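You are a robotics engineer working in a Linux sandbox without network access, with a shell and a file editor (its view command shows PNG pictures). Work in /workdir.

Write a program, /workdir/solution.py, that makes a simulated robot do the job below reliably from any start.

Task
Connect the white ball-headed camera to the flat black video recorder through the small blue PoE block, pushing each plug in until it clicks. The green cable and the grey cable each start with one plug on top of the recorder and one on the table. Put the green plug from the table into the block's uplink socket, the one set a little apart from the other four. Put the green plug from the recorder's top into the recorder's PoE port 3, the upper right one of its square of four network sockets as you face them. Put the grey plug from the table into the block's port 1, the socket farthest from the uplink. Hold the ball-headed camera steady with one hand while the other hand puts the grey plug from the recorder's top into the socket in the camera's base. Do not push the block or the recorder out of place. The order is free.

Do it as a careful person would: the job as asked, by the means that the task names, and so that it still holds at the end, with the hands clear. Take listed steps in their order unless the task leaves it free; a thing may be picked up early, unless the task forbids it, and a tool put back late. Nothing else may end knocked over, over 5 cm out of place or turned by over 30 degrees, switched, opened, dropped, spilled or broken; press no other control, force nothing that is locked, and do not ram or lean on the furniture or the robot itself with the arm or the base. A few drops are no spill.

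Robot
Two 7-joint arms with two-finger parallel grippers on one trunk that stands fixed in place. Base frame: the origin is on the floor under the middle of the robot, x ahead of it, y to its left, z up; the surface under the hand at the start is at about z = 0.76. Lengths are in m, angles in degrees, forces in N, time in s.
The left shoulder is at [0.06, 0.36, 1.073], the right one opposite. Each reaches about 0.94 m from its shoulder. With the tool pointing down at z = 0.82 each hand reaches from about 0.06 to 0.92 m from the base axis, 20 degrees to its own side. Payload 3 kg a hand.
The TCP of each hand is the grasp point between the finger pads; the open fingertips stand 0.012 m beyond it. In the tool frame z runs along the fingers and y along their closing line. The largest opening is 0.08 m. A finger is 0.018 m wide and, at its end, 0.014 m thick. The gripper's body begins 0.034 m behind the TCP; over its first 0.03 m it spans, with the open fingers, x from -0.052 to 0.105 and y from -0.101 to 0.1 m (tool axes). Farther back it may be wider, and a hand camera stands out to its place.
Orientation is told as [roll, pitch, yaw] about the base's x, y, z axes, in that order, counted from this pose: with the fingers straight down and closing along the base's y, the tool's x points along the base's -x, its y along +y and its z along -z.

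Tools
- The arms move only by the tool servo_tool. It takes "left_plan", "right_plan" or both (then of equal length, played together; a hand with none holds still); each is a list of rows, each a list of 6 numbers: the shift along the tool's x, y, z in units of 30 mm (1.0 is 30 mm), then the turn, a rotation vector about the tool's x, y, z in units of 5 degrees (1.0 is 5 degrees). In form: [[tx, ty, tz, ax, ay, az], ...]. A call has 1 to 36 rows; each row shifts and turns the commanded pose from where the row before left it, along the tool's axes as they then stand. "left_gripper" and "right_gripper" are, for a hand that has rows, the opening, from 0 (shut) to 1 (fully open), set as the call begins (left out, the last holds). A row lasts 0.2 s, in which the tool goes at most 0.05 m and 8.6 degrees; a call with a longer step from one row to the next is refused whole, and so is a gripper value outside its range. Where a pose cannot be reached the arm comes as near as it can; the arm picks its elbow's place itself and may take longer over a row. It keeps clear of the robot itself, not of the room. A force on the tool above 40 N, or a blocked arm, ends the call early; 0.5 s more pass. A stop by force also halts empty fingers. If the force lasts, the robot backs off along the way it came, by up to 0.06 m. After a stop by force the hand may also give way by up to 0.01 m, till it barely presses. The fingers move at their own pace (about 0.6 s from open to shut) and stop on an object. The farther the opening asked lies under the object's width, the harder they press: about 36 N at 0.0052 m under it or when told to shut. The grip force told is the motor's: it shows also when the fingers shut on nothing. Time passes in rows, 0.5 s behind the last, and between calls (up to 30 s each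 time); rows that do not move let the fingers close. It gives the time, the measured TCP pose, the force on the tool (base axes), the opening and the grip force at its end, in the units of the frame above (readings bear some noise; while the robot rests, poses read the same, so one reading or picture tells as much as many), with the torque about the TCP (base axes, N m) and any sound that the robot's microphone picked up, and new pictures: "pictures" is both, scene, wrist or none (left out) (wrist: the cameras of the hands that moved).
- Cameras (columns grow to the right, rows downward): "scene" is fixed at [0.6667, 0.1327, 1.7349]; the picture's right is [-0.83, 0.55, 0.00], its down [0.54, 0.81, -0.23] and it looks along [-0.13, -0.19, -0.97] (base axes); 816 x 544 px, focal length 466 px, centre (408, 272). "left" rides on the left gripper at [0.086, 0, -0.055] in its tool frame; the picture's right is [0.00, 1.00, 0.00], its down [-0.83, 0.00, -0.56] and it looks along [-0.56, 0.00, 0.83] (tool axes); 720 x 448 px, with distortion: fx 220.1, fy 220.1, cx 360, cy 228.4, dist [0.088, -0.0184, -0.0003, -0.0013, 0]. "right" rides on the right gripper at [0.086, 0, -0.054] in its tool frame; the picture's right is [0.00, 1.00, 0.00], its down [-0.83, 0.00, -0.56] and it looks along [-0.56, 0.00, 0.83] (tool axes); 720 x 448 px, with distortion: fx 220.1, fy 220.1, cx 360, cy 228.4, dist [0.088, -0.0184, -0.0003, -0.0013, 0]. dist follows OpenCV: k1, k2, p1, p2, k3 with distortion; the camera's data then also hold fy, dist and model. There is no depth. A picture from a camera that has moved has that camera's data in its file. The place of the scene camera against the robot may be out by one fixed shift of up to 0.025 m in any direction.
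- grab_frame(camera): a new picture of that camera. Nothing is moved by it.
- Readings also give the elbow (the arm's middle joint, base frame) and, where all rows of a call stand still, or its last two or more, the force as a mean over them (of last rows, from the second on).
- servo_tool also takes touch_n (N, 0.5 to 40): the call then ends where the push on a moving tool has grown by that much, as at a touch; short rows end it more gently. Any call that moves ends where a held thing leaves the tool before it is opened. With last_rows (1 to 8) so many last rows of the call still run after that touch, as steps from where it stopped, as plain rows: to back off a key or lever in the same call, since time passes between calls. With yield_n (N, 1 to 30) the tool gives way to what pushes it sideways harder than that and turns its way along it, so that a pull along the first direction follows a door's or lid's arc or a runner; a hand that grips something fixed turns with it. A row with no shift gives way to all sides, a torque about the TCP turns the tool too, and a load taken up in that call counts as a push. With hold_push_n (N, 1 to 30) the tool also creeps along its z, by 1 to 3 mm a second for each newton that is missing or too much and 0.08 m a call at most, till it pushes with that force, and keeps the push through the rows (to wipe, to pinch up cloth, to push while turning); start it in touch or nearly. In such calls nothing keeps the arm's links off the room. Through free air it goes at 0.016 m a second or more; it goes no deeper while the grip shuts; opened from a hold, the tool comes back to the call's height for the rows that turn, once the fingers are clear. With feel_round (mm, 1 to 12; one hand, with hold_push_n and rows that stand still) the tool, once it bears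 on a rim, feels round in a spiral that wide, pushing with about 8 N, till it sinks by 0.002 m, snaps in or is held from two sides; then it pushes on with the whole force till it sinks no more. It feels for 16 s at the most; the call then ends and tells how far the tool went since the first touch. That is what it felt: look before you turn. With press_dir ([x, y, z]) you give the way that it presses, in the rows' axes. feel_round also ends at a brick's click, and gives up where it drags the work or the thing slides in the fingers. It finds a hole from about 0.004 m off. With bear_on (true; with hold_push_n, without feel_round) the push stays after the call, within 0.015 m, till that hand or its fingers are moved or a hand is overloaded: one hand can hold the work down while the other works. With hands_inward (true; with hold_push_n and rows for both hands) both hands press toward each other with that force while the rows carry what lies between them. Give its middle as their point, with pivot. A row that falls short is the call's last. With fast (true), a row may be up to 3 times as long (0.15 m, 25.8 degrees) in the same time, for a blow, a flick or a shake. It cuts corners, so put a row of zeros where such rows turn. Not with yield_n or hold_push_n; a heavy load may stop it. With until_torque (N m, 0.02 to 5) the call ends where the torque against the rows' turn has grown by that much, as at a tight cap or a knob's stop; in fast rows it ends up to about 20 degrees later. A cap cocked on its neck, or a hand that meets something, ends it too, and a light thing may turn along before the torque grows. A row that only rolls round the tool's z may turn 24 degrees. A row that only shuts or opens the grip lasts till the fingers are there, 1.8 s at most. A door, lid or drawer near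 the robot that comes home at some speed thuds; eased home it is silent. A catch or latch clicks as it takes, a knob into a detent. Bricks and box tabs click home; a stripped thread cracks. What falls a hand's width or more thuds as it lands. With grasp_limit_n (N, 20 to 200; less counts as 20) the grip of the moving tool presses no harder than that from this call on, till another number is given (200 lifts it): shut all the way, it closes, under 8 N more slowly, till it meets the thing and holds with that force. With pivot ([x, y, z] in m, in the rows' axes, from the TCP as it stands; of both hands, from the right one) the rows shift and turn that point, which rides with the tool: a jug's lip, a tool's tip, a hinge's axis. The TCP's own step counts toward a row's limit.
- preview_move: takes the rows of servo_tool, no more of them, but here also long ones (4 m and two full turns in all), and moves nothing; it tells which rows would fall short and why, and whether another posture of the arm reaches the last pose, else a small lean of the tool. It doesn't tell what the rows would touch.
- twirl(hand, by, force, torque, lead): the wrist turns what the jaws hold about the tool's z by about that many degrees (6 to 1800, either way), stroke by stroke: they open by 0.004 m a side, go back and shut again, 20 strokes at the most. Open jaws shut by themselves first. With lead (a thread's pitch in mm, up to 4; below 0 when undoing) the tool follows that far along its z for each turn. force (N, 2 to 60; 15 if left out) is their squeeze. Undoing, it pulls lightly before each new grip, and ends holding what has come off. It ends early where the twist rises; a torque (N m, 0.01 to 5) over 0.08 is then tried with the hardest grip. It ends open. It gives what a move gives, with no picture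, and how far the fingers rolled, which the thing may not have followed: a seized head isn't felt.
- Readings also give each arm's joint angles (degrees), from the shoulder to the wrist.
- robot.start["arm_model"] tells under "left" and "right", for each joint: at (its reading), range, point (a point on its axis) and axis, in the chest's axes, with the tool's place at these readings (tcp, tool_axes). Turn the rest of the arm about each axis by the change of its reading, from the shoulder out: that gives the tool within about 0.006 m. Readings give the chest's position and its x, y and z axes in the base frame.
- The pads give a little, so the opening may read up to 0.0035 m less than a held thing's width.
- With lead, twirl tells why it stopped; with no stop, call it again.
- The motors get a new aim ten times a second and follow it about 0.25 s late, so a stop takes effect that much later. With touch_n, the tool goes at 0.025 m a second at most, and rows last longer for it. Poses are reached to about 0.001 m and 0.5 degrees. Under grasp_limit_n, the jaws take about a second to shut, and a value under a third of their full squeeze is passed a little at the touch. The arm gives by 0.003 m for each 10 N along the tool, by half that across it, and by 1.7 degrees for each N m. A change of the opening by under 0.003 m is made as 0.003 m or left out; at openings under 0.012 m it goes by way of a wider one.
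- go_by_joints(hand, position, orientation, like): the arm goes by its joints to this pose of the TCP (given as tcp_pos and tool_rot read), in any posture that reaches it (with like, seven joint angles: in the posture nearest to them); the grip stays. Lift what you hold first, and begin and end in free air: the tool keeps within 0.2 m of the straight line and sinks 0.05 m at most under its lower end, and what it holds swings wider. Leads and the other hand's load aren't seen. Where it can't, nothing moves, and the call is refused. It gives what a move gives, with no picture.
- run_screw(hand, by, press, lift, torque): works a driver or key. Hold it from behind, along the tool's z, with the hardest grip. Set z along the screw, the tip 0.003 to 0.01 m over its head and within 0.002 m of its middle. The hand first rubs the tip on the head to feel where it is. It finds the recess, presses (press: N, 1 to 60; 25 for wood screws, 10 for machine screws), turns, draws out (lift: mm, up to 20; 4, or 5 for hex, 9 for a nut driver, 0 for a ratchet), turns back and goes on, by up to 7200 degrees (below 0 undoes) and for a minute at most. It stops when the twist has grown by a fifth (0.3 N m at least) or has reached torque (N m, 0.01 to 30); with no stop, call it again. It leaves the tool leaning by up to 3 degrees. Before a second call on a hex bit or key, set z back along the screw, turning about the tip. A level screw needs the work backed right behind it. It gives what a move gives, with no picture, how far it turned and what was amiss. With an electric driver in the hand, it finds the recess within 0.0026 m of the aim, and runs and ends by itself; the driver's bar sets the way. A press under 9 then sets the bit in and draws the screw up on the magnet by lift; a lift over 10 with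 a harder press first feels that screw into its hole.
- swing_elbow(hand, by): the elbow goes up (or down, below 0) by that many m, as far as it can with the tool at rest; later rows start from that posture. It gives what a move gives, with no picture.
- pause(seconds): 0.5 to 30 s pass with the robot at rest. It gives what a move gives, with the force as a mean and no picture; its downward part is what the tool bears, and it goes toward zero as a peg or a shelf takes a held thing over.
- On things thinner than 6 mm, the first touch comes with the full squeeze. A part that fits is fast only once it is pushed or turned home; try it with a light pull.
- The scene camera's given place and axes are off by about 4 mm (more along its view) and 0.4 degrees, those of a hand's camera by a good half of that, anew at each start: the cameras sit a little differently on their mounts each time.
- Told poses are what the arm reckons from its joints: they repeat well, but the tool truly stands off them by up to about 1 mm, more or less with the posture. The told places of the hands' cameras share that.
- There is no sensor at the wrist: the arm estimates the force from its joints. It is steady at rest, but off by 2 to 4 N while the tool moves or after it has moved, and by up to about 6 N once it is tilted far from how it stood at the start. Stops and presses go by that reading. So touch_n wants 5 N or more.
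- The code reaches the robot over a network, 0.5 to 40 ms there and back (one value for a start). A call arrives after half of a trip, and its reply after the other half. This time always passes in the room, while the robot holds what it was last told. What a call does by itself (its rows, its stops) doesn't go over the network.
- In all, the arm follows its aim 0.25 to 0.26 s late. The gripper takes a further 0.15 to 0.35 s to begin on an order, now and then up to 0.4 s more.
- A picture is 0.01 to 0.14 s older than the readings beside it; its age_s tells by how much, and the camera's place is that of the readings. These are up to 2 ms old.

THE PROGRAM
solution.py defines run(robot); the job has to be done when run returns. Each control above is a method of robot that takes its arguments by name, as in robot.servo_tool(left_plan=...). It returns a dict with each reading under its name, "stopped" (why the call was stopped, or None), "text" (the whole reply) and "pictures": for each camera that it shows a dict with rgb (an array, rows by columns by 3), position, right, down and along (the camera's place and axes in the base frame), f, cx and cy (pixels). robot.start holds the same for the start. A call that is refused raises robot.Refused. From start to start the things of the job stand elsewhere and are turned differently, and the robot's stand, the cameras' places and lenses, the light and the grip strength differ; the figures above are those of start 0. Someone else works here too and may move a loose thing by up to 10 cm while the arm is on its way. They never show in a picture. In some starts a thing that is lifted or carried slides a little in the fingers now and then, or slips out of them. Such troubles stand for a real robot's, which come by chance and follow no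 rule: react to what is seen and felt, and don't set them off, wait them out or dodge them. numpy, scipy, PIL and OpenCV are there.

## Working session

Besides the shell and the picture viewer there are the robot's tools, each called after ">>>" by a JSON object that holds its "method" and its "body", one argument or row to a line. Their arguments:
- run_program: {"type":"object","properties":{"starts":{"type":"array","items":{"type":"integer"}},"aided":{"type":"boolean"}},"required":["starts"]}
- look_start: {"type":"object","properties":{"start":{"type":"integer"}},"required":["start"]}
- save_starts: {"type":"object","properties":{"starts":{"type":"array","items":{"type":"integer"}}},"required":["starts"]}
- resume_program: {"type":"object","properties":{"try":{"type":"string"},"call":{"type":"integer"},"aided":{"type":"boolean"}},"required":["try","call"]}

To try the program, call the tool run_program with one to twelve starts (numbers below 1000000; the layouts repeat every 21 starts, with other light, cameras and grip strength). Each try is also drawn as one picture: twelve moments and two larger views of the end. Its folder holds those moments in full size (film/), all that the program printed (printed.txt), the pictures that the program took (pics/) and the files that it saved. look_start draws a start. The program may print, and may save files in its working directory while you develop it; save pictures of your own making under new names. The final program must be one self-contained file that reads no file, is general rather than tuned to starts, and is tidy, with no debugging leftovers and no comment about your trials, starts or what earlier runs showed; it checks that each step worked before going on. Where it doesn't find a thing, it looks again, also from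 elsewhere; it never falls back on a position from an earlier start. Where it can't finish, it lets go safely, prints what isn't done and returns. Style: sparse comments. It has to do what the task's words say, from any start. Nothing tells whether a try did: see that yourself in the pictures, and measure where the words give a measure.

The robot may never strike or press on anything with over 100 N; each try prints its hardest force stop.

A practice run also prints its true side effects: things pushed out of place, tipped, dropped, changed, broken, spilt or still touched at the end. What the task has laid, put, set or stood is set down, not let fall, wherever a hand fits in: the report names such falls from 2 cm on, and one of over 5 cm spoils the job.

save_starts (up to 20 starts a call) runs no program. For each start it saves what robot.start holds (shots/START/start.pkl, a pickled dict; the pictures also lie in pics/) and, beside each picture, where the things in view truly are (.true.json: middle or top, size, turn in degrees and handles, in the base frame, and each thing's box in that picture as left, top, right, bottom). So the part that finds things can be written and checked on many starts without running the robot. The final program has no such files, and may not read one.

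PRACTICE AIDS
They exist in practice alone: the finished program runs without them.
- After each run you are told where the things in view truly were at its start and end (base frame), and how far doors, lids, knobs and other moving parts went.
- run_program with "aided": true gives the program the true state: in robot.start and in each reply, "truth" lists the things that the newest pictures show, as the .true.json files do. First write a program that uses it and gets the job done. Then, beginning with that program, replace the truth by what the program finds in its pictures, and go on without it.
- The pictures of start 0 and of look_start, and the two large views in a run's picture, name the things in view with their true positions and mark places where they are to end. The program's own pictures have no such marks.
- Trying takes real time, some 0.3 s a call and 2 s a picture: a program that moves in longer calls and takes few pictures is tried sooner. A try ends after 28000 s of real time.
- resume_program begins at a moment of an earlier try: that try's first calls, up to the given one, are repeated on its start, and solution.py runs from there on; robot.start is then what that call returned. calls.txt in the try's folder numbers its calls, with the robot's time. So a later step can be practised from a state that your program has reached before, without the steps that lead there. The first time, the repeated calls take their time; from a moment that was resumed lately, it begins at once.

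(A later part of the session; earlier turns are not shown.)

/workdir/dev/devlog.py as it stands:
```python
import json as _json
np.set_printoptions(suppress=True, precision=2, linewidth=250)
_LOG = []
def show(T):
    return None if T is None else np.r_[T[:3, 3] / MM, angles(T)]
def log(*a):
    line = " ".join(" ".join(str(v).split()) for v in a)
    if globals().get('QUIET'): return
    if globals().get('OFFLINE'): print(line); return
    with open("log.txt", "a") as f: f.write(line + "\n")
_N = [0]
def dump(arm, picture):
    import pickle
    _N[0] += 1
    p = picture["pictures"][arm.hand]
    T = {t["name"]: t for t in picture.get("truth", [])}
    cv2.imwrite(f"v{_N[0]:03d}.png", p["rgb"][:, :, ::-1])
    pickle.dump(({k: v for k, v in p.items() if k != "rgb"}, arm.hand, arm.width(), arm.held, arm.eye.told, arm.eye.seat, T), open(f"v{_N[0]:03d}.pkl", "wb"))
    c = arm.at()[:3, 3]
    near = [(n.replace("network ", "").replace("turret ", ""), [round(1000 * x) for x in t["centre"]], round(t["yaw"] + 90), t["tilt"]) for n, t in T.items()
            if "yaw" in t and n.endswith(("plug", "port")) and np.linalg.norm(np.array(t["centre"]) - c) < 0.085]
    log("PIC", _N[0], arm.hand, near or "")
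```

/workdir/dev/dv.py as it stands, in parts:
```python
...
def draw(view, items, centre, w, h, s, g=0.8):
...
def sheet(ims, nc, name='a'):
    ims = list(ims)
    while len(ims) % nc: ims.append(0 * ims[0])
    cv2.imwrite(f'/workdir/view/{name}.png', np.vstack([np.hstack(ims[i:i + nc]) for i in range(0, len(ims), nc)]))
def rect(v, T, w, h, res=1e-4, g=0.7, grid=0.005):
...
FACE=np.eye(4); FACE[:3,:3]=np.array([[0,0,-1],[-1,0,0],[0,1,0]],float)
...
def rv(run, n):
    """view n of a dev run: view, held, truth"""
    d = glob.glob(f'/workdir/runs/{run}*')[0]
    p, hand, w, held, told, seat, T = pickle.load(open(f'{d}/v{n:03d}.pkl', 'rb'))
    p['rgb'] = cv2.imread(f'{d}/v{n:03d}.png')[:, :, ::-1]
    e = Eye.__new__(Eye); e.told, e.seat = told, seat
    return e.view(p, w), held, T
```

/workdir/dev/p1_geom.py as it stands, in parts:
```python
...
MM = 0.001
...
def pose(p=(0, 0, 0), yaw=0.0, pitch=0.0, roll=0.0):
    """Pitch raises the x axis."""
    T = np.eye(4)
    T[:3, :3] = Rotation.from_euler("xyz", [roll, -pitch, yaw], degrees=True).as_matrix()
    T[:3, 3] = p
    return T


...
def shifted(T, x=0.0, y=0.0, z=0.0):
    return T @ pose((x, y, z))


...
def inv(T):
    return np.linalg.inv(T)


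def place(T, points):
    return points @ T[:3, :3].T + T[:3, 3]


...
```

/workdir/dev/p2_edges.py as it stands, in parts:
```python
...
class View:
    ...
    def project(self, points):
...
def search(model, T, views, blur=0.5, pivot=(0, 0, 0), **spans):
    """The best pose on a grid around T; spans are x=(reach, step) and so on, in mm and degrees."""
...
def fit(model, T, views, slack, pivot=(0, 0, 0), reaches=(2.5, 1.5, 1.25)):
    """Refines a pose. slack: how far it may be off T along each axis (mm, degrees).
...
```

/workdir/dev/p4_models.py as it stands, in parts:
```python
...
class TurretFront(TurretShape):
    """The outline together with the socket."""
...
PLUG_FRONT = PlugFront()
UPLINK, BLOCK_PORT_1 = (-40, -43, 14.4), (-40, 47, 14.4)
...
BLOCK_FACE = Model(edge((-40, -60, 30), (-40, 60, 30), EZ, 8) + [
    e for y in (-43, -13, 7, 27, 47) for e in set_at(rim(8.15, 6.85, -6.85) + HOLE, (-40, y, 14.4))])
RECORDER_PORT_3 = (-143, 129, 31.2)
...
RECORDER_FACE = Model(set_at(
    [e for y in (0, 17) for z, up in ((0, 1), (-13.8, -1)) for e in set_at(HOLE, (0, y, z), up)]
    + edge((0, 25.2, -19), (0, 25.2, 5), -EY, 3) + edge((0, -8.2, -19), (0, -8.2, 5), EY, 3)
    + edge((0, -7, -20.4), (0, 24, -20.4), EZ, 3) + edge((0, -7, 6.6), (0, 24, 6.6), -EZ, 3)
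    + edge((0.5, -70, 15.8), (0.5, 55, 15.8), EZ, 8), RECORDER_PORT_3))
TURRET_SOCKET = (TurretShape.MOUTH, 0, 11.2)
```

```bash
cd /workdir; cat runs/011_start14/log.txt; cat > dev/t_a.py <<'EOF'
exec(open('/workdir/dev/dv.py').read())
S, wh = pose((.8343, .2523, .7743), 0), (-40, 0, 14.4)
B = S @ inv(pose(np.array(wh) * MM))
for n in range(1, 42):
    v, held, T = rv('011_start14', n)
    if n == 1: B, _ = search(BLOCK_FACE, B, [v], 0.8, wh, x=(3, 1), y=(3, .5), z=(2, .5)); B, _ = fit(BLOCK_FACE, B, [v], (2, 2, 2, 0.3, 0.3, 1.5), wh)
    F, sh = fit(BLOCK_FACE, B, [v], (2, 2, 2, 0.001, 0.001, 0.001), wh)
    d = (F - B)[:3, 3] / MM
    print(n, 'told', show(v.hand), 'true', v.hand[:3, 3] / MM - d, 'diff', d, round(sh, 2))
EOF
python3 dev/t_a.py
```

```text
first cmd [805. 250.01 800.04] at [804.7 249.7 800.4] [0.0, -13.9, 0.0] [-0.9 1. -0.9] 1
approach cmd [805. 250.01 800.04] at [805.2 249.4 799.9] [0.0, -13.9, 0.0] [-0.9 0.8 -0.5] 2
approach cmd [805. 250.01 800.04] at [804.8 249.6 800.1] [0.0, -13.9, 0.0] [-0.9 0.6 0. ] 3
approach cmd [805. 250.01 800.04] at [804.7 250.1 800.1] [0.0, -13.9, 0.0] [-1. 0.3 -1.1] 4
approach cmd [805. 250.01 800.04] at [805. 249.9 800.4] [0.0, -13.9, 0.0] [-0.9 -0.3 -1.7] 5
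approach cmd [805. 250.01 800.04] at [805.4 249.8 800.4] [0.0, -13.9, 0.0] [-0.3 0.4 -0.9] 6
approach cmd [805. 250.01 800.04] at [804.9 250. 800.3] [0.0, -13.9, 0.0] [ 0.3 -0.1 0.3] 7
approach cmd [805. 250.01 800.04] at [805.2 249.9 800.1] [0.0, -13.9, 0.0] [-1. 0.9 -0.9] 8
approach cmd [805. 250.01 800.04] at [804.5 249.7 800.2] [0.0, -13.9, 0.0] [-0.5 0. -0.2] 9
approach cmd [805. 250.01 800.04] at [804.7 249.9 800.2] [0.0, -13.9, 0.0] [-1.6 1.1 -0.8] 10
approach cmd [805. 250.01 800.04] at [805.1 249.6 800.6] [0.0, -13.9, 0.0] [-0.1 1. -0.3] 11
y cmd [805. 250.21 800.04] at [805.1 249.7 800.6] [0.0, -13.9, 0.0] [-0.1 1. -0.3] 12
y cmd [805. 250.51 800.04] at [805.1 249.7 800.6] [0.0, -13.9, 0.0] [ 0. 1.1 -0.3] 13
y cmd [805. 250.71 800.04] at [805.7 250.5 800.4] [0.0, -13.9, 0.0] [-1. 0.8 -0.7] 14
y cmd [805. 251.01 800.04] at [805.2 250.7 800.3] [0.0, -13.9, 0.0] [-0.5 0.4 0.3] 15
y cmd [805. 251.21 800.04] at [805.2 250.8 800.3] [0.0, -13.9, 0.0] [-0.6 0.5 0.2] 16
y cmd [805. 251.51 800.04] at [805.2 250.8 800.2] [0.0, -13.9, 0.0] [-0.5 0.5 0.2] 17
y cmd [805. 251.71 800.04] at [805.5 251.1 800.5] [0.0, -13.9, 0.0] [-0.9 0.1 -1. ] 18
y cmd [805. 252.01 800.04] at [805.5 251.1 800.5] [0.0, -13.9, 0.0] [-1. 0. -1.1] 19
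y cmd [805. 252.21 800.04] at [805.5 251.1 800.5] [0.0, -13.9, 0.0] [-0.9 0.1 -1. ] 20
y cmd [805. 252.51 800.04] at [804.7 251.8 800.4] [0.0, -13.9, 0.0] [-1. 0.5 -1.4] 21
y cmd [805. 252.71 800.04] at [805.4 252.6 800.3] [0.0, -13.9, 0.0] [-0.7 -0.3 -1.8] 22
y cmd [805. 253.01 800.04] at [805.4 252.6 800.3] [0.0, -13.9, 0.0] [-0.6 -0.4 -1.7] 23
y cmd [805. 253.21 800.04] at [805.4 252.6 800.3] [0.0, -13.9, 0.0] [-0.7 -0.2 -1.8] 24
y cmd [805. 253.51 800.04] at [805.1 253.2 800.3] [0.0, -13.9, 0.0] [-1.8 -0.6 -0.6] 25
y cmd [805. 253.71 800.04] at [805.1 253.2 800.2] [0.0, -13.9, 0.0] [-1.7 -0.6 -0.6] 26
y cmd [805. 254.01 800.04] at [805.1 253.2 800.2] [0.0, -13.9, 0.0] [-1.8 -0.6 -0.6] 27
y cmd [805. 254.21 800.04] at [805.7 254.1 800.3] [0.0, -13.9, 0.0] [-1.3 -0.8 -0.8] 28
y cmd [805. 254.51 800.04] at [805.7 254.1 800.3] [0.0, -13.9, 0.0] [-1.3 -0.8 -0.7] 29
y cmd [805. 254.71 800.04] at [804.8 254.6 800.2] [0.0, -13.9, 0.0] [-1. -0.7 -0.5] 30
y cmd [805. 255.01 800.04] at [804.8 254.6 800.1] [0.0, -13.9, 0.0] [-1. -0.7 -0.4] 31
z cmd [804.96 255.01 800.24] at [804.8 254.6 800.1] [0.0, -13.9, 0.0] [-0.9 -0.7 -0.4] 32
z cmd [805. 255.01 800.45] at [804.8 254.6 800.1] [0.0, -13.9, 0.0] [-1.1 -0.8 -0.5] 33
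z cmd [805.03 255.01 800.77] at [805. 254.6 801.4] [0.0, -13.9, 0.0] [-0.9 -0.1 -0.4] 34
z cmd [804.98 255.01 800.96] at [805. 254.6 801.4] [0.0, -13.9, 0.0] [-0.9 -0.1 -0.5] 35
z cmd [805.01 255.01 801.28] at [805. 254.6 801.4] [0.0, -13.9, 0.0] [-0.9 -0.2 -0.4] 36
z cmd [804.96 255.01 801.47] at [805. 254.6 801.4] [0.0, -13.9, 0.0] [-0.9 -0.2 -0.5] 37
z cmd [804.98 255. 801.79] at [805. 254.7 802.2] [0.0, -13.9, 0.0] [-1. 0.5 -0.5] 38
z cmd [805.03 255. 802.01] at [805. 254.8 802.2] [0.0, -13.9, 0.0] [-1. 0.5 -0.6] 39
z cmd [804.98 255. 802.2 ] at [805. 254.7 802.2] [0.0, -13.9, 0.0] [-1. 0.5 -0.5] 40
z cmd [805.01 255. 802.52] at [805. 254.8 802.2] [0.0, -13.9, 0.0] [-1. 0.5 -0.4] 41
before cmd [775.03 250. 799.99] at [774.8 249.8 800.1] [0.0, -13.9, 0.0] [-0.4 0.1 -0.7] 42
creep cmd [775.03 250. 799.99] at [776.2 249.5 800.2] [0.0, -13.9, 0.0] [-0.8 0.2 -0.6] 42
creep cmd [775.03 250. 799.99] at [777. 250.3 800.2] [0.0, -13.9, 0.0] [-1.4 0.2 0.1] 42
still cmd [775.03 250. 799.99] at [776.9 250.2 800.2] [0.0, -13.9, 0.0] [-1.5 0.2 0.1] 42
before cmd [774.98 250. 800.03] at [775.2 249.4 799.9] [0.0, -13.9, 0.0] [-1. 0.7 -0.2] 42
creep cmd [774.98 250. 800.03] at [775.7 250.2 800. ] [0.0, -13.9, 0.0] [-1.3 -0.4 -0.4] 42
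creep cmd [774.98 250. 800.03] at [776.6 249. 799.8] [0.0, -13.9, 0.0] [-1.4 -0.1 0.1] 42
still cmd [774.98 250. 800.03] at [776.6 249.1 799.7] [0.0, -13.9, 0.0] [-1.3 -0.1 0.1] 42
before cmd [774.98 250. 800.02] at [775.3 250.4 800.6] [0.0, -13.9, 0.0] [-0.7 0.4 -0.9] 42
creep cmd [774.98 250. 800.02] at [776. 250.9 800.4] [0.0, -13.9, 0.0] [-0.8 0.3 -0.2] 42
creep cmd [774.98 250. 800.02] at [776.8 250. 800.3] [0.0, -13.9, 0.0] [-1.2 0.7 -0.5] 42
still cmd [774.98 250. 800.02] at [776.8 250.1 800.3] [0.0, -13.9, 0.0] [-1.2 0.6 -0.4] 42
before cmd [775.03 250. 799.96] at [774.8 250.3 799.4] [-0.1, -14.4, 0.0] [-0.3 0.8 -0.9] 42
creep cmd [775.03 250. 799.96] at [776.2 250.2 800.3] [-0.1, -14.4, 0.0] [-0.6 -0.2 -0.6] 42
creep cmd [775.03 250. 799.96] at [776.8 250.9 800.4] [-0.1, -14.4, 0.0] [-1.3 0.1 -0.3] 42
still cmd [775.03 250. 799.96] at [776.8 250.9 800.5] [-0.1, -14.4, 0.0] [-1.3 0.2 -0.4] 42
before cmd [774.96 250. 800.03] at [775.1 249.5 799.3] [0.3, -14.1, -0.1] [-2.2 -0.4 -0.1] 42
creep cmd [774.96 250. 800.03] at [775.2 249.5 799.3] [0.3, -14.1, -0.1] [-2.2 -0.5 -0.1] 42
creep cmd [774.96 250. 800.03] at [776.1 249.8 799.4] [0.3, -14.1, -0.1] [-2. -1.3 0.3] 42
still cmd [774.96 250. 800.03] at [776.1 249.8 799.4] [0.3, -14.1, -0.1] [-1.9 -1.2 0.3] 42
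1 told [804.92 249.32 800.01 179.97 -13.88 179.99] true [804.9  249.32 800.01] diff [ 0.01 -0.   -0.01] 0.94
2 told [805.41 249.13 799.6  179.98 -13.88 179.99] true [805.36 249.11 799.59] diff [0.05 0.02 0.01] 0.94
3 told [805.11 249.52 799.8  179.97 -13.88 179.99] true [804.99 249.42 799.76] diff [0.13 0.1  0.05] 0.94
4 told [804.82 249.53 799.91 179.98 -13.89 179.99] true [804.73 249.51 799.86] diff [0.08 0.01 0.05] 0.94
5 told [805.21 249.52 800.1  179.97 -13.88 179.99] true [805.13 249.43 800.1 ] diff [0.08 0.09 0.01] 0.94
6 told [ 805.41  249.62  800.28  179.99  -13.87 -179.98] true [805.57 249.46 800.02] diff [-0.16  0.16  0.26] 0.93
7 told [ 805.02  249.72  800.43  180.    -13.9  -179.98] true [805.02 249.61 800.14] diff [0.   0.11 0.29] 0.94
8 told [ 805.03  249.73  800.14 -180.    -13.9  -179.97] true [804.98 249.58 799.76] diff [0.05 0.15 0.39] 0.93
9 told [ 804.73  249.62  800.34  179.99  -13.9  -179.97] true [804.74 249.46 799.93] diff [-0.01  0.16  0.41] 0.94
10 told [ 804.83  249.72  800.14  180.    -13.9  -179.97] true [804.75 249.54 799.84] diff [0.08 0.17 0.3 ] 0.94
11 told [ 805.02  249.41  800.43  179.99  -13.9  -179.98] true [804.94 249.27 800.07] diff [0.08 0.14 0.36] 0.94
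12 told [ 805.02  249.52  800.33  179.99  -13.9  -179.98] true [804.98 249.32 800.06] diff [0.04 0.2  0.27] 0.94
13 told [ 805.02  249.52  800.33  179.99  -13.9  -179.98] true [804.98 249.32 800.06] diff [0.05 0.2  0.27] 0.94
14 told [ 805.8   250.12  800.18  179.99  -13.86 -179.99] true [805.71 249.96 800.03] diff [0.09 0.15 0.15] 0.93
15 told [ 805.4   250.3   800.08  179.98  -13.86 -179.99] true [805.28 250.18 799.98] diff [0.12 0.12 0.09] 0.93
16 told [ 805.4   250.41  800.08  179.98  -13.86 -179.99] true [805.3  250.23 799.93] diff [0.1  0.18 0.15] 0.93
17 told [ 805.4   250.3   800.08  179.98  -13.86 -179.99] true [805.34 250.23 799.87] diff [0.06 0.08 0.21] 0.93
18 told [ 805.51  251.11  800.    179.98  -13.88 -180.  ] true [805.34 250.78 799.99] diff [0.17 0.33 0.  ] 0.94
19 told [ 805.51  251.12  799.99  179.98  -13.87 -179.99] true [805.33 250.81 799.98] diff [0.18 0.31 0.01] 0.94
20 told [ 805.51  251.12  799.99  179.98  -13.87 -179.99] true [805.37 250.81 799.95] diff [0.14 0.3  0.03] 0.94
21 told [ 804.71  251.72  800.2   180.    -13.88 -179.98] true [804.78 251.56 799.87] diff [-0.07  0.17  0.33] 0.94
22 told [ 805.51  252.43  800.1   179.99  -13.88 -179.99] true [805.4  252.17 799.99] diff [0.11 0.27 0.11] 0.94
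23 told [ 805.51  252.43  800.1   179.99  -13.88 -179.99] true [805.43 252.16 799.98] diff [0.09 0.27 0.13] 0.94
24 told [ 805.51  252.44  800.1   180.    -13.88 -179.99] true [805.45 252.18 799.96] diff [0.06 0.26 0.14] 0.94
25 told [ 805.01  253.24  800.3  -179.99  -13.87 -179.98] true [805.09 253.01 799.98] diff [-0.08  0.23  0.31] 0.94
26 told [ 805.01  253.25  800.28 -179.99  -13.87 -179.99] true [805.04 253.01 799.91] diff [-0.03  0.24  0.38] 0.94
27 told [ 805.01  253.24  800.28 -179.99  -13.87 -179.98] true [805.05 253.   799.87] diff [-0.04  0.24  0.41] 0.94
28 told [ 805.81  253.73  800.    180.    -13.88 -179.98] true [805.57 253.57 799.95] diff [0.24 0.16 0.05] 0.94
29 told [ 805.81  253.73  800.1   180.    -13.88 -179.98] true [805.61 253.58 799.98] diff [0.2  0.15 0.12] 0.94
30 told [ 805.11  254.55  800.3  -180.    -13.88 -179.99] true [805.08 254.39 800.08] diff [0.04 0.16 0.22] 0.92
31 told [ 805.11  254.55  800.29 -180.    -13.87 -179.99] true [805.16 254.39 799.94] diff [-0.05  0.16  0.35] 0.92
32 told [ 805.11  254.55  800.29 -180.    -13.87 -179.99] true [805.1  254.37 799.99] diff [0.01 0.18 0.3 ] 0.92
33 told [ 805.11  254.54  800.29 -180.    -13.87 -179.99] true [805.13 254.37 799.96] diff [-0.02  0.18  0.33] 0.92
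34 told [ 805.21  254.63  801.3   179.99  -13.88 -180.  ] true [805.04 254.39 801.05] diff [0.17 0.24 0.25] 0.92
35 told [ 805.21  254.63  801.3   179.99  -13.88 -180.  ] true [805.06 254.4  801.02] diff [0.15 0.23 0.28] 0.92
36 told [ 805.21  254.63  801.3   179.99  -13.88 -180.  ] true [805.05 254.39 801.05] diff [0.16 0.23 0.26] 0.92
37 told [ 805.21  254.63  801.3   179.99  -13.88 -180.  ] true [805.04 254.4  801.04] diff [0.17 0.23 0.26] 0.92
38 told [ 805.11  254.5   802.19  179.98  -13.87 -179.98] true [805.17 254.42 801.96] diff [-0.06  0.08  0.23] 0.92
39 told [ 805.11  254.5   802.19  179.98  -13.87 -179.98] true [805.13 254.44 801.98] diff [-0.02  0.06  0.21] 0.92
40 told [ 805.11  254.5   802.19  179.98  -13.87 -179.98] true [805.15 254.43 801.97] diff [-0.04  0.07  0.22] 0.92
41 told [ 805.11  254.5   802.19  179.98  -13.87 -179.98] true [805.17 254.43 801.97] diff [-0.06  0.07  0.22] 0.92
```

```bash
cd /workdir
for s in 14 17 0; do echo == $s; awk '/connect the green plug from the rec/{f=1} f' runs/008_start$s/log.txt | grep -E 'connect|track|moved|click|^off 3|held|hold' | cut -c1-130 | head -50; done
```

```text
== 14
connect the green plug from the recorder in its port 3 right 14
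held [-0.01 0.15 0.6 0.04 1.53 -0. ] nose [-0.02 0.16 1.2 ] 0.58 0.78 1.0
held [-0.01 -0.01 -0. 0.01 0.04 -0. ] nose [-0.01 -0.01 0.01] 0.8 0.8 1.0
held [-0.01 0. -0.01 0.01 -0.02 -0. ] nose [-0.01 0. -0.02] 0.79 0.79 1.0
track recorder [ 618.21 -249.58 790.6 33.31 0.04 0.08] 0.79 2
held [-0.02 0. 0.02 0.01 0.06 -0. ] nose [-0.02 0. 0.05] 0.83 0.83 1.0
track recorder [ 618.1 -249.69 790.7 33.12 0.07 0.14] 0.81 3
held [-0.02 0. 0.01 0.01 -0.03 -0. ] nose [-0.02 0.01 0. ] 0.84 0.84 1.0
track recorder [ 617.85 -249.94 790.95 32.91 0.06 0.19] 0.8 4
held [-0.02 -0.01 0.01 0.01 -0.02 -0. ] nose [-0.02 -0.01 0. ] 0.84 0.85 1.0
track recorder [ 617.75 -250.06 791.04 32.8 0.06 0.23] 0.76 5
off 3 [ 0.61 0.37 -0.07]
held [-0.02 -0.01 0.01 0.01 -0.01 -0. ] nose [-0.02 -0.01 0.01] 0.84 0.84 1.0
track recorder [ 617.72 -250.09 791.07 32.79 0.05 0.28] 0.72 6
off 3 [ 0.63 0.38 -0.1 ]
held [-0.02 -0. 0.01 0.01 -0.02 -0. ] nose [-0.02 -0. 0. ] 0.84 0.84 1.0
track recorder [ 617.74 -250.09 791.06 32.86 0.04 0.31] 0.68 7
off 3 [ 0.6 0.39 -0.09]
held [-0.02 -0. 0.01 0.01 -0.03 -0. ] nose [-0.02 0. -0.01] 0.83 0.84 1.0
track recorder [ 622.33 -253.08 790.06 35.36 0.05 0.18] 0.1 1
moved [ 0. 0. 0. 0. -0. 0.]
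click 15
connect the grey plug from the recorder in the camera right 20
held [ 0.04 0.38 -0.39 0.01 -1.81 0. ] nose [ 0.03 0.38 -1.1 ] 0.37 0.78 0.85
hold [620.59 20.91 760.74 0.14 0. 0. ] 0.97
== 17
connect the green plug from the recorder in its port 3 right 14
held [-0.01 0.19 0.67 0.05 2.28 -0. ] nose [-0.03 0.21 1.56] 0.58 0.8 1.0
held [-0.01 -0.04 -0.01 -0.01 0.04 -0. ] nose [-0.01 -0.05 0.01] 0.82 0.82 1.0
held [-0.02 -0.02 0. -0. 0.04 -0. ] nose [-0.02 -0.02 0.02] 0.83 0.83 1.0
track recorder [ 617.69 -249.25 790.85 33.14 0.01 0.06] 0.86 2
held [-0.03 -0.06 0.01 -0.02 0.07 -0. ] nose [-0.03 -0.07 0.04] 0.84 0.85 1.0
track recorder [ 617.72 -249.27 790.84 33.21 0.01 0.09] 0.77 3
held [-0.03 -0.02 0.01 -0.01 0.03 -0. ] nose [-0.03 -0.02 0.02] 0.85 0.86 1.0
track recorder [ 617.86 -249.16 790.7 33.49 0.04 0.11] 0.7 4
held [-0.03 -0. 0.01 -0. 0.02 -0. ] nose [-0.03 -0. 0.01] 0.86 0.87 1.0
track recorder [ 617.97 -249.07 790.6 33.66 0.07 0.12] 0.69 5
off 3 [-0.28 0.03 0.25]
held [-0.03 0. 0. -0. -0.03 -0. ] nose [-0.03 0. -0.01] 0.85 0.86 1.0
track recorder [ 623.31 -251.55 789.95 35.58 0.07 0.05] 0.1 1
moved [-0. 0. 0. -0. -0. 0.]
click 14
connect the grey plug from the recorder in the camera right 20
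held [-0.01 -0.12 -0.13 -0.03 -0.59 0. ] nose [-0.01 -0.13 -0.37] 0.78 0.82 1.0
hold [620.31 19.82 760.18 -0.02 0. -0. ] 1.0
held [-0. -0. -0.03 -0. 0.04 -0. ] nose [-0. -0. -0.01] 0.71 0.71 0.88
held [-0. 0. -0.02 0. 0.07 0. ] nose [-0. 0. 0.01] 0.7 0.71 1.0
track camera [557.17 20.3 770.59 -0.78 -0. -0.02] 0.69 2
held [-0. 0.02 -0.02 0. 0.04 -0. ] nose [-0. 0.02 0. ] 0.82 0.84 0.75
track camera [556.73 20.25 770.81 -0.78 0.11 -0.09] 0.68 3
held [-0. 0.01 -0.02 0. 0.04 -0. ] nose [-0. 0.01 -0. ] 0.82 0.84 0.75
track camera [553.32 19.81 772.46 -0.35 0.04 -0.02] 0.65 4
held [-0. -0.01 -0.02 -0. 0.04 0. ] nose [-0. -0.01 -0.01] 0.82 0.84 1.0
track camera [552.79 19.78 772.62 -0. 0.06 0.15] 0.7 5
off 3 [ 0.6 0.31 -0.62]
held [-0. 0.01 -0.01 0. 0.09 -0. ] nose [-0. 0.01 0.02] 0.81 0.83 1.0
track camera [552.54 19.74 772.74 0.11 0.06 0.26] 0.69 6
off 3 [0.16 0.37 0.4 ]
held [-0. -0. -0.02 0. 0.03 -0. ] nose [-0. -0. -0.01] 0.81 0.83 1.0
track camera [552.45 19.78 772.79 0.02 -0. 0.31] 0.71 7
off 3 [0.24 0.32 0.33]
held [-0.01 0.01 -0.01 0. 0.02 -0. ] nose [-0.01 0.01 -0.01] 0.82 0.83 0.75
track camera [551.1 23.54 773.29 -3.98 -0.02 0.31] 0.08 1
moved [-0. 0. 0. -0. -0. 0.]
== 0
connect the green plug from the recorder in its port 3 right 14
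held [-0.01 0.15 1.1 0.04 0.83 -0. ] nose [-0.01 0.17 1.42] 0.47 0.71 1.0
held [-0.02 -0.02 0.01 -0. -0.02 -0. ] nose [-0.02 -0.02 -0. ] 0.72 0.73 1.0
held [-0.02 -0.04 0.01 -0. -0.01 -0. ] nose [-0.02 -0.04 0. ] 0.73 0.74 1.0
track recorder [ 618.73 -299.67 790.96 33.14 0.01 0.04] 0.89 2
held [-0.02 -0.11 0.07 -0.03 0.37 -0. ] nose [-0.02 -0.12 0.22] 0.8 0.81 0.89
track recorder [ 619.73 -298.46 790.19 33.67 0. 0.02] 0.83 3
held [-0.02 -0.04 0.01 -0.01 0. -0. ] nose [-0.02 -0.05 0.01] 0.79 0.81 0.89
track recorder [ 619.76 -298.43 790.17 33.7 -0. 0.02] 0.78 4
held [-0.02 -0.02 0.01 -0. 0.02 -0. ] nose [-0.02 -0.02 0.02] 0.79 0.81 0.78
track recorder [ 619.79 -298.4 790.15 33.71 -0.01 0.01] 0.74 5
off 3 [-0.03 -0.33 0.04]
held [-0.02 0. 0.01 -0. -0.02 -0. ] nose [-0.02 0. -0. ] 0.79 0.81 0.89
track recorder [ 618.64 -299.73 791.08 32.89 -0.02 0.04] 0.65 6
off 3 [ 1.58 0.03 -0.9 ]
held [-0.02 -0. -0. -0. -0.02 -0. ] nose [-0.02 -0. -0.01] 0.8 0.82 0.78
track recorder [ 618.13 -300.25 791.5 32.28 -0.04 0.13] 0.69 7
off 3 [ 1.49 -0.51 -0.57]
held [-0.03 0.03 0.01 -0. -0.04 -0. ] nose [-0.03 0.03 -0.01] 0.79 0.81 0.89
track recorder [ 622.47 -303.44 790.29 34.01 -0.04 -0.03] 0.1 1
moved [ 0. 0. 0. 0. -0. 0.]
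```

```bash
cd /workdir; cat > dev/t_a.py <<'EOF'
exec(open('/workdir/dev/dv.py').read())
ims=[]
for run, n, S, wh, face in [('008_start14', 11, pose((.8343, .2093, .7743), -0.1), UPLINK, BLOCK_FACE), ('008_start14', 38, pose((.8315, .2991, .7744), -0.8), BLOCK_PORT_1, BLOCK_FACE), ('008_start14', 58, shifted(pose((.625, -.244, .791), 35), -.0075), RECORDER_PORT_3, RECORDER_FACE), ('008_start14', 64, shifted(pose((.625, -.244, .791), 35), -.0075), RECORDER_PORT_3, RECORDER_FACE)]:
    B = S @ inv(pose(np.array(wh) * MM))
    v, held, T = rv(run, n)
    c = v.project(S[:3, 3])
    ims += [draw(v, [], c, 110, 70, 7), draw(v, [(face, B, (0, 0, 255)), (PLUG_FRONT, v.hand @ held, (0, 255, 255))], c, 110, 70, 7)]
sheet(ims, 2)
EOF
python3 dev/t_a.py
```

```text
(no output)
```

View /workdir/view/a.png

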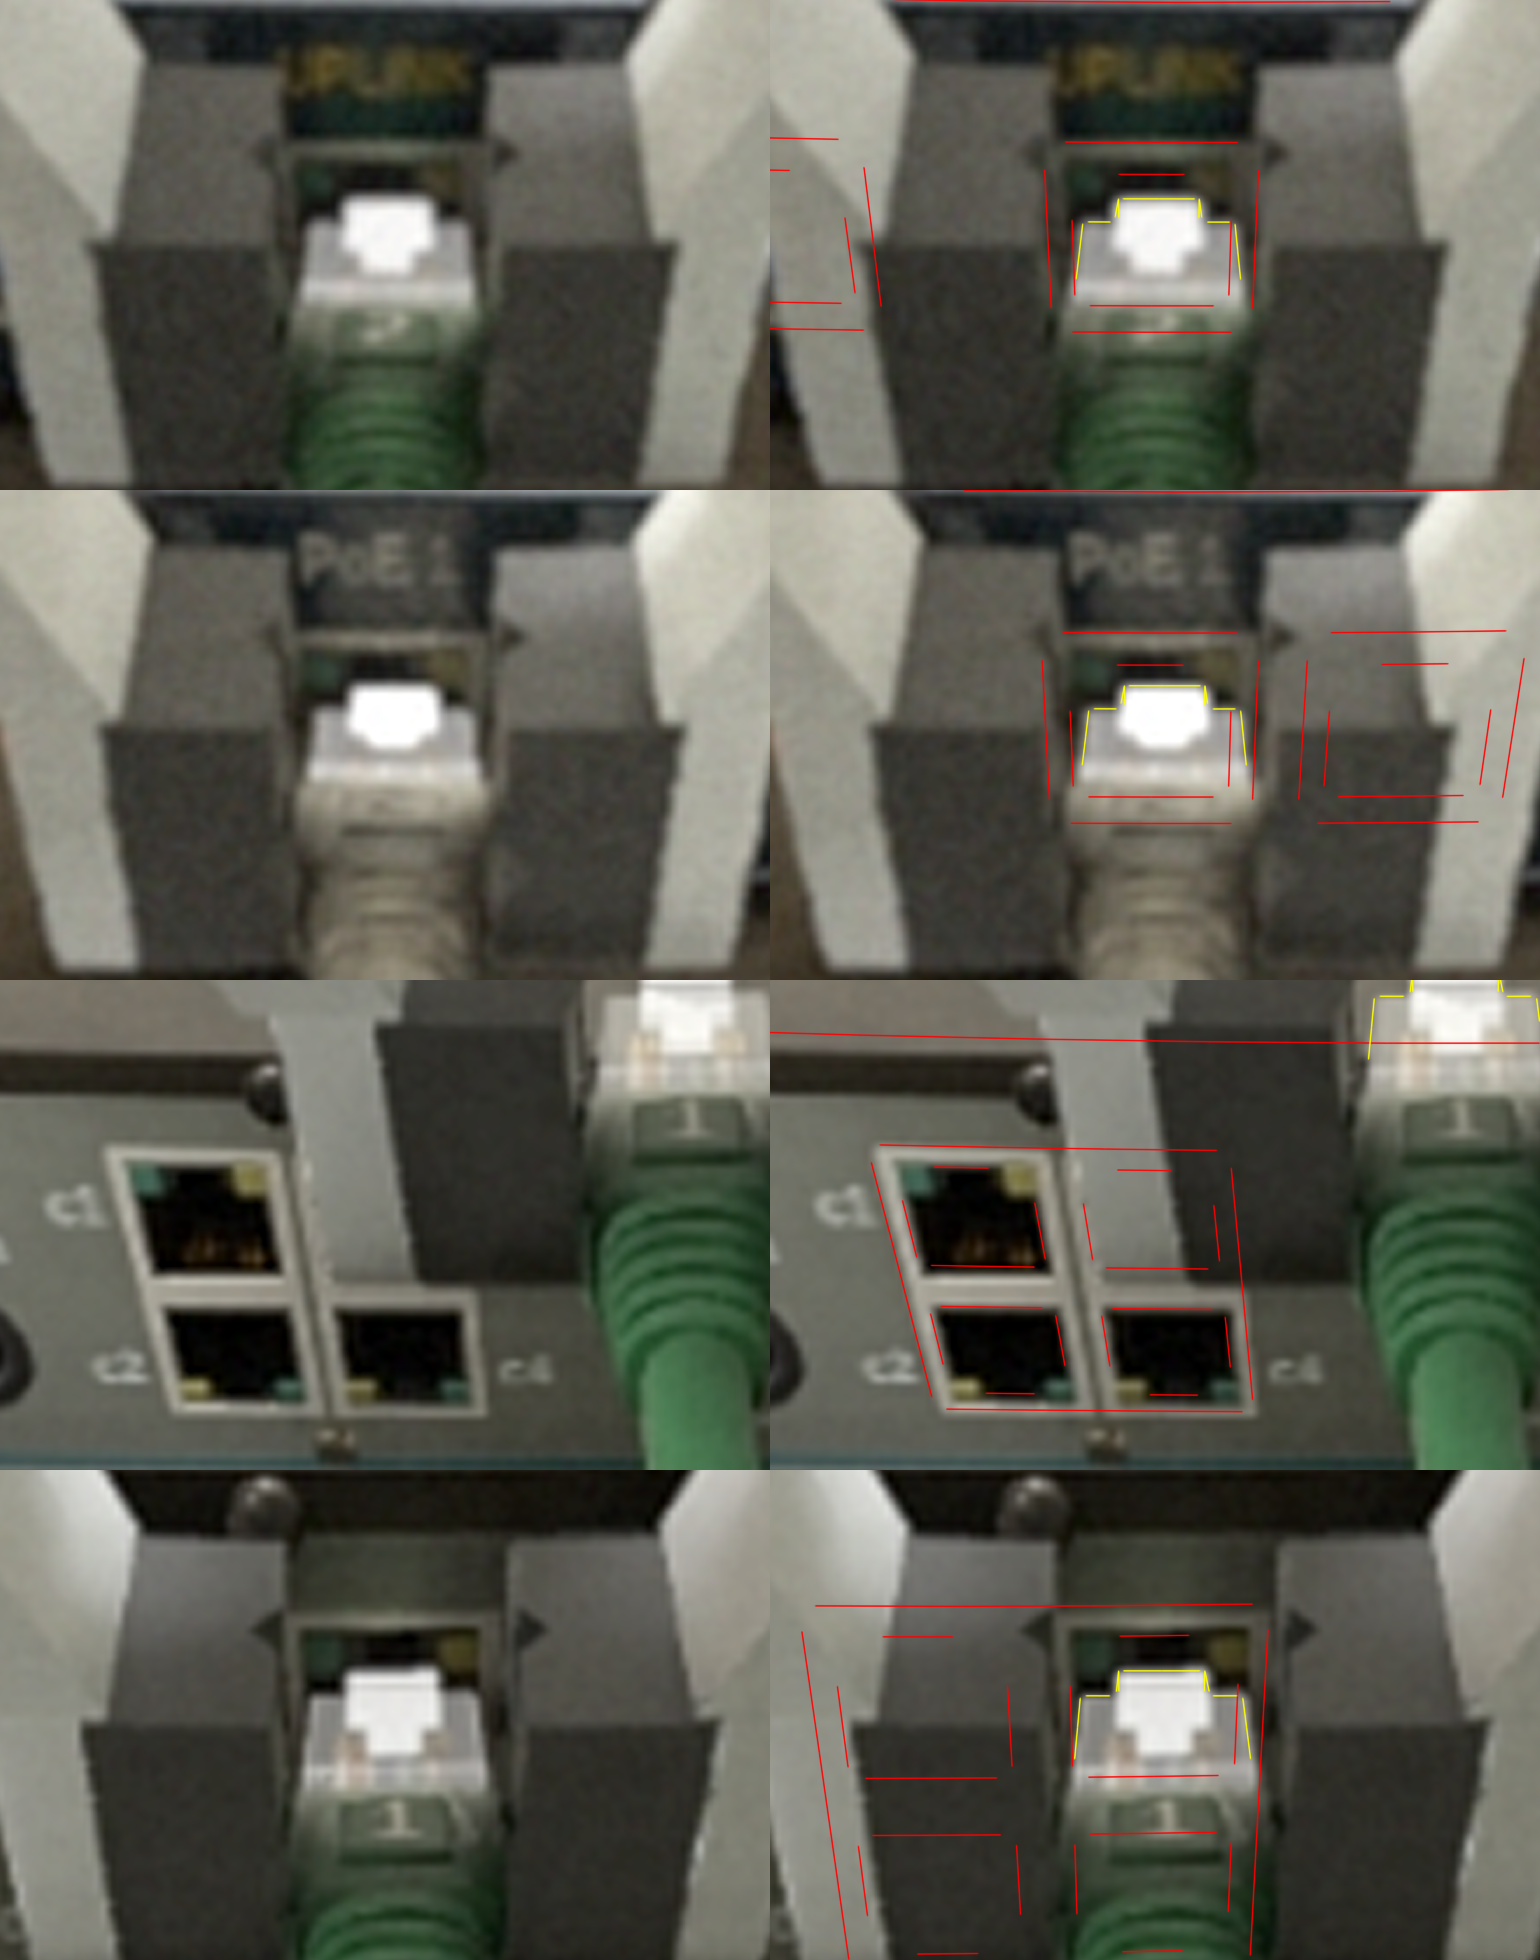

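```bash
cd /workdir; awk '/connect the grey plug from the rec/{f=1} f' runs/008_start17/log.txt | grep -E 'PIC|^go' | cut -c1-170 | tail -32; cat > dev/t_a.py <<'EOF'
exec(open('/workdir/dev/dv.py').read())
import os
N = len(glob.glob('/workdir/runs/008_start17/v*.png'))
ims=[]
B = pose((.6203, .0198, .7602))
for n in (N-7, N-6, N-5, N-1):
    v, held, T = rv('008_start17', n)
    c = v.project(place(B, np.array(TURRET_SOCKET) * MM))
    ims += [draw(v, [], c + [0, 20], 250, 150, 3), draw(v, [(TurretFront(), B, (0, 0, 255))], c + [0, 20], 250, 150, 3)]
sheet(ims, 2)
EOF
python3 dev/t_a.py
```

```text
go right 170.7 [496. 19.5 807.47 0. 20.59 -0. ] err [0.4 0.2 0.33] F [-0.8 -0.2 1.7] 0.0125   
go left 180.3 [ 650.69 239.3 930. -180.03 10. 0. ] err [ 2.01 -0.7 0.4 ] F [ 0.3 -0.7 0.3] 0.0794   
go left 183.3 [ 620.69 19.32 879.06 -180.03 10. 0. ] err [ 1.61 -0.02 -0.66] F [-1.2 -1.7 -2.5] 0.0794   
PIC 55 left 
go left 184.2 [ 621.53 19.82 858.57 -180.02 10. 0. ] err [ 1.97 -0.42 0.13] F [ 0.7 -1.8 -0.4] 0.0794   
go left 187.0 [ 621.53 19.82 818.57 -180.02 10. 0. ] err [ 1.47 -0.32 -0.27] F [1. 0.1 0.8] 0.0794   
go left 188.5 [ 621.53 19.82 818.57 -180.02 10. 0. ] err [ 1.57 -0.12 -0.17] F [1.4 0.1 0.7] 0.0704   
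go right 190.0 [501.83 -10.02 806.98 0.01 20.59 -0. ] err [0.47 0.32 0.02] F [-0.8 -0.7 -0.5] 0.0125   
PIC 56 right [('first grey plug', [511, -10, 796], 0, 89), ('camera port', [566, 20, 771], 0, 90)]
go right 192.0 [501.86 49.99 807.01 0.01 20.56 -0. ] err [0.94 0.41 0.09] F [ 1.2 -0.7 1.4] 0.0125   
PIC 57 right [('first grey plug', [512, 50, 796], 0, 89), ('camera port', [566, 20, 771], 0, 90)]
go right 195.1 [512.53 21.03 781.25 -0.74 20.48 -0.02] err [0.67 0.17 0.25] F [ 0.1 -0.4 -0.3] 0.0125   
PIC 58 right [('first grey plug', [522, 21, 770], -1, 89), ('camera port', [566, 20, 771], 0, 90)]
go right 196.5 [519.08 20.87 781.42 -0.72 20.55 -0.1 ] err [ 0.02 0.03 -0.02] F [ 1.5 -1.3 1. ] 0.0125   
PIC 59 right [('first grey plug', [528, 21, 770], -1, 89), ('camera port', [566, 20, 771], 0, 90)]
go right 197.8 [519.69 20.11 783.14 -0.32 20.44 -0.02] err [ 0.61 0.19 -0.04] F [ 2.2 -0.6 0.7] 0.0125   
PIC 60 right [('first grey plug', [529, 20, 772], -1, 89), ('camera port', [566, 20, 771], 0, 90)]
go right 199.1 [519.17 19.85 783.32 -0.03 20.43 0.16] err [0.23 0.45 0.68] F [ 2.7 -0.1 0.1] 0.0125   
PIC 61 right [('first grey plug', [528, 20, 773], 0, 89), ('camera port', [566, 20, 771], 0, 90)]
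go right 200.4 [518.94 19.71 783.46 0.04 20.33 0.28] err [0.46 0.59 0.54] F [ 2.6 -0.1 0.1] 0.0125   
PIC 62 right [('first grey plug', [528, 20, 773], 0, 89), ('camera port', [566, 20, 771], 0, 90)]
go right 202.3 [524.88 19.8 783.58 -0.07 20.24 0.33] err [0.02 0.4 0.82] F [ 0.7 -0.5 0.1] 0.0125   
PIC 63 right [('first grey plug', [534, 20, 773], 0, 89), ('camera port', [566, 20, 771], 0, 90)]
go right 203.8 [528.89 19.79 783.59 -0.07 20.22 0.33] err [-1.39 0.01 -0.19] F [-3.1 -0.1 1.2] 0.0125   
go right 204.9 [531.89 19.79 783.59 -0.07 20.22 0.33] err [-2.29 -0.09 -0.09] F [-6.5 0.8 1.4] 0.0125   
go right 205.8 [533.89 19.79 783.59 -0.07 20.22 0.33] err [-3.49 0.21 -0.29] F [-9.1 1. 2.7] 0.0125   
go right 206.6 [534.89 19.8 783.59 -0.07 20.22 0.33] err [-4.09 0.2 -0.39] F [-9.8 1. 2.8] 0.0125   SHORT
go right 208.1 [535.89 19.8 783.59 -0.07 20.22 0.33] err [-2.19 0.8 0.01] F [-13.7 -1. 1.8] 0.0125   
go right 208.8 [536.89 19.8 783.59 -0.07 20.22 0.33] err [-3.19 0.8 0.01] F [-13.5 -0.8 1.7] 0.0125   
go right 209.5 [537.89 19.8 783.59 -0.07 20.22 0.33] err [-4.09 0.9 -0.09] F [-13.4 -0.7 1.5] 0.0125   SHORT
go right 211.0 [538.89 19.8 783.59 -0.07 20.22 0.33] err [-5.09 0.9 -0.09] F [-13.3 -0.6 1.4] 0.0125   SHORT
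go right 212.6 [508.8 20.64 783.64 0.1 19.9 0.2 ] err [ 5.3 -0.84 0.56] F [1.7 1.1 0.4] 0.0125   SHORT
```

View /workdir/view/a.png

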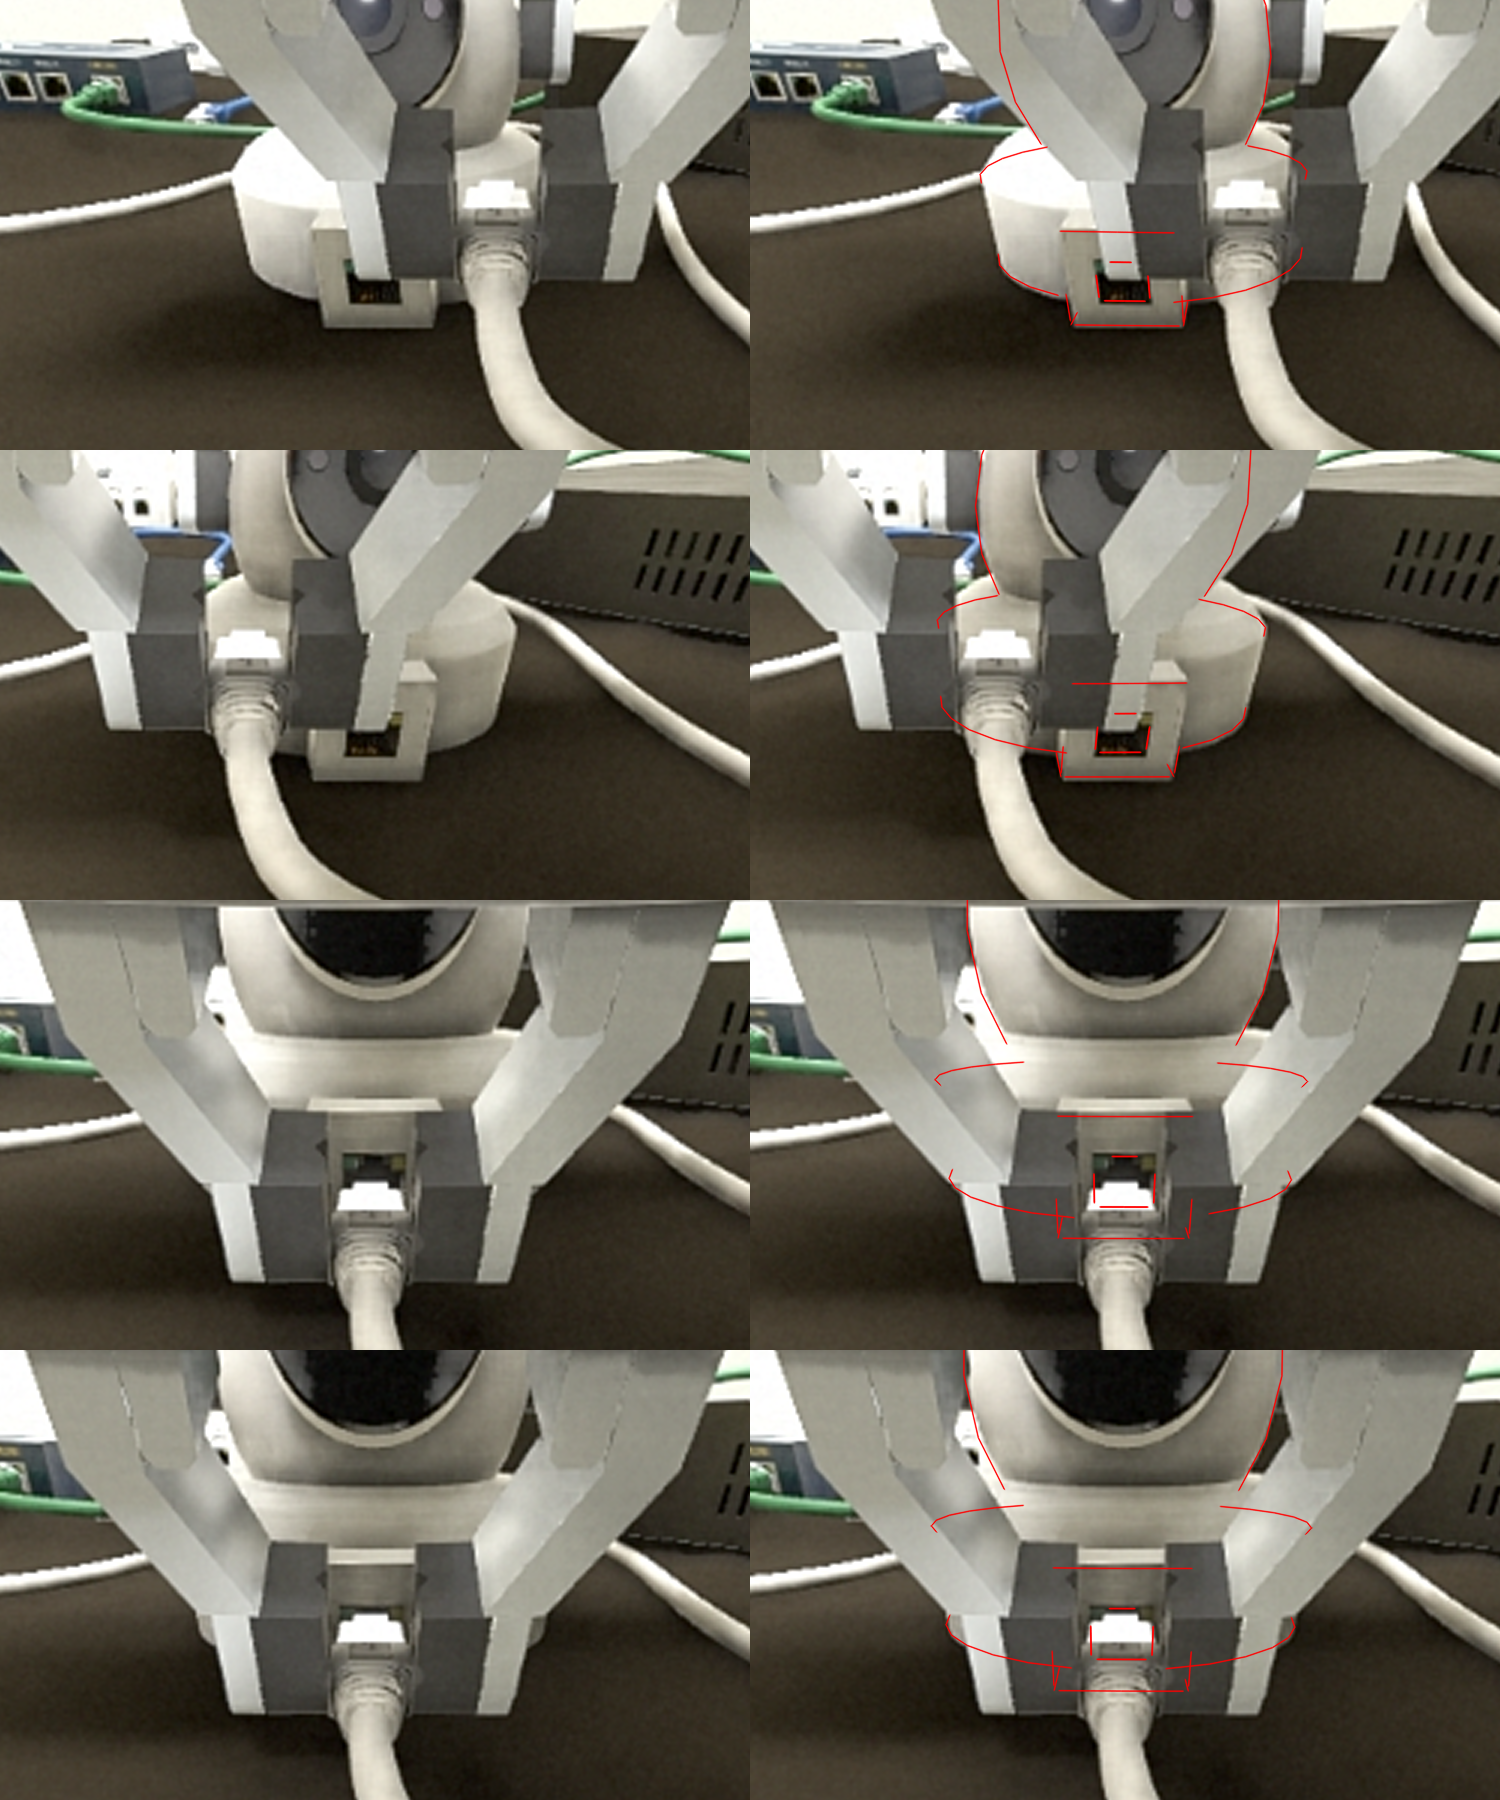

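```bash
cd /workdir; cat > dev/t_a.py <<'EOF'
exec(open('/workdir/dev/dv.py').read())
ims=[]
S = pose((.6182, -.2493, .7908), 35)
for n in (58, 59, 61):
    v, held, T = rv('008_start14', n)
    ims.append(rect(v, S @ FACE, 0.2, 0.07, 1.3e-4))
v, held, T = rv('008_start14', 61)
im = (255 * (v.rgb[::-1, ::-1, ::-1] / 255) ** .7).astype(np.uint8)
im[..., 2][v.free[::-1, ::-1] < .5] += 30
ims.append(cv2.resize(im[100:352], (ims[0].shape[1], ims[0].shape[0])))
sheet(ims, 1)
EOF
python3 dev/t_a.py
```

```text
(no output)
```

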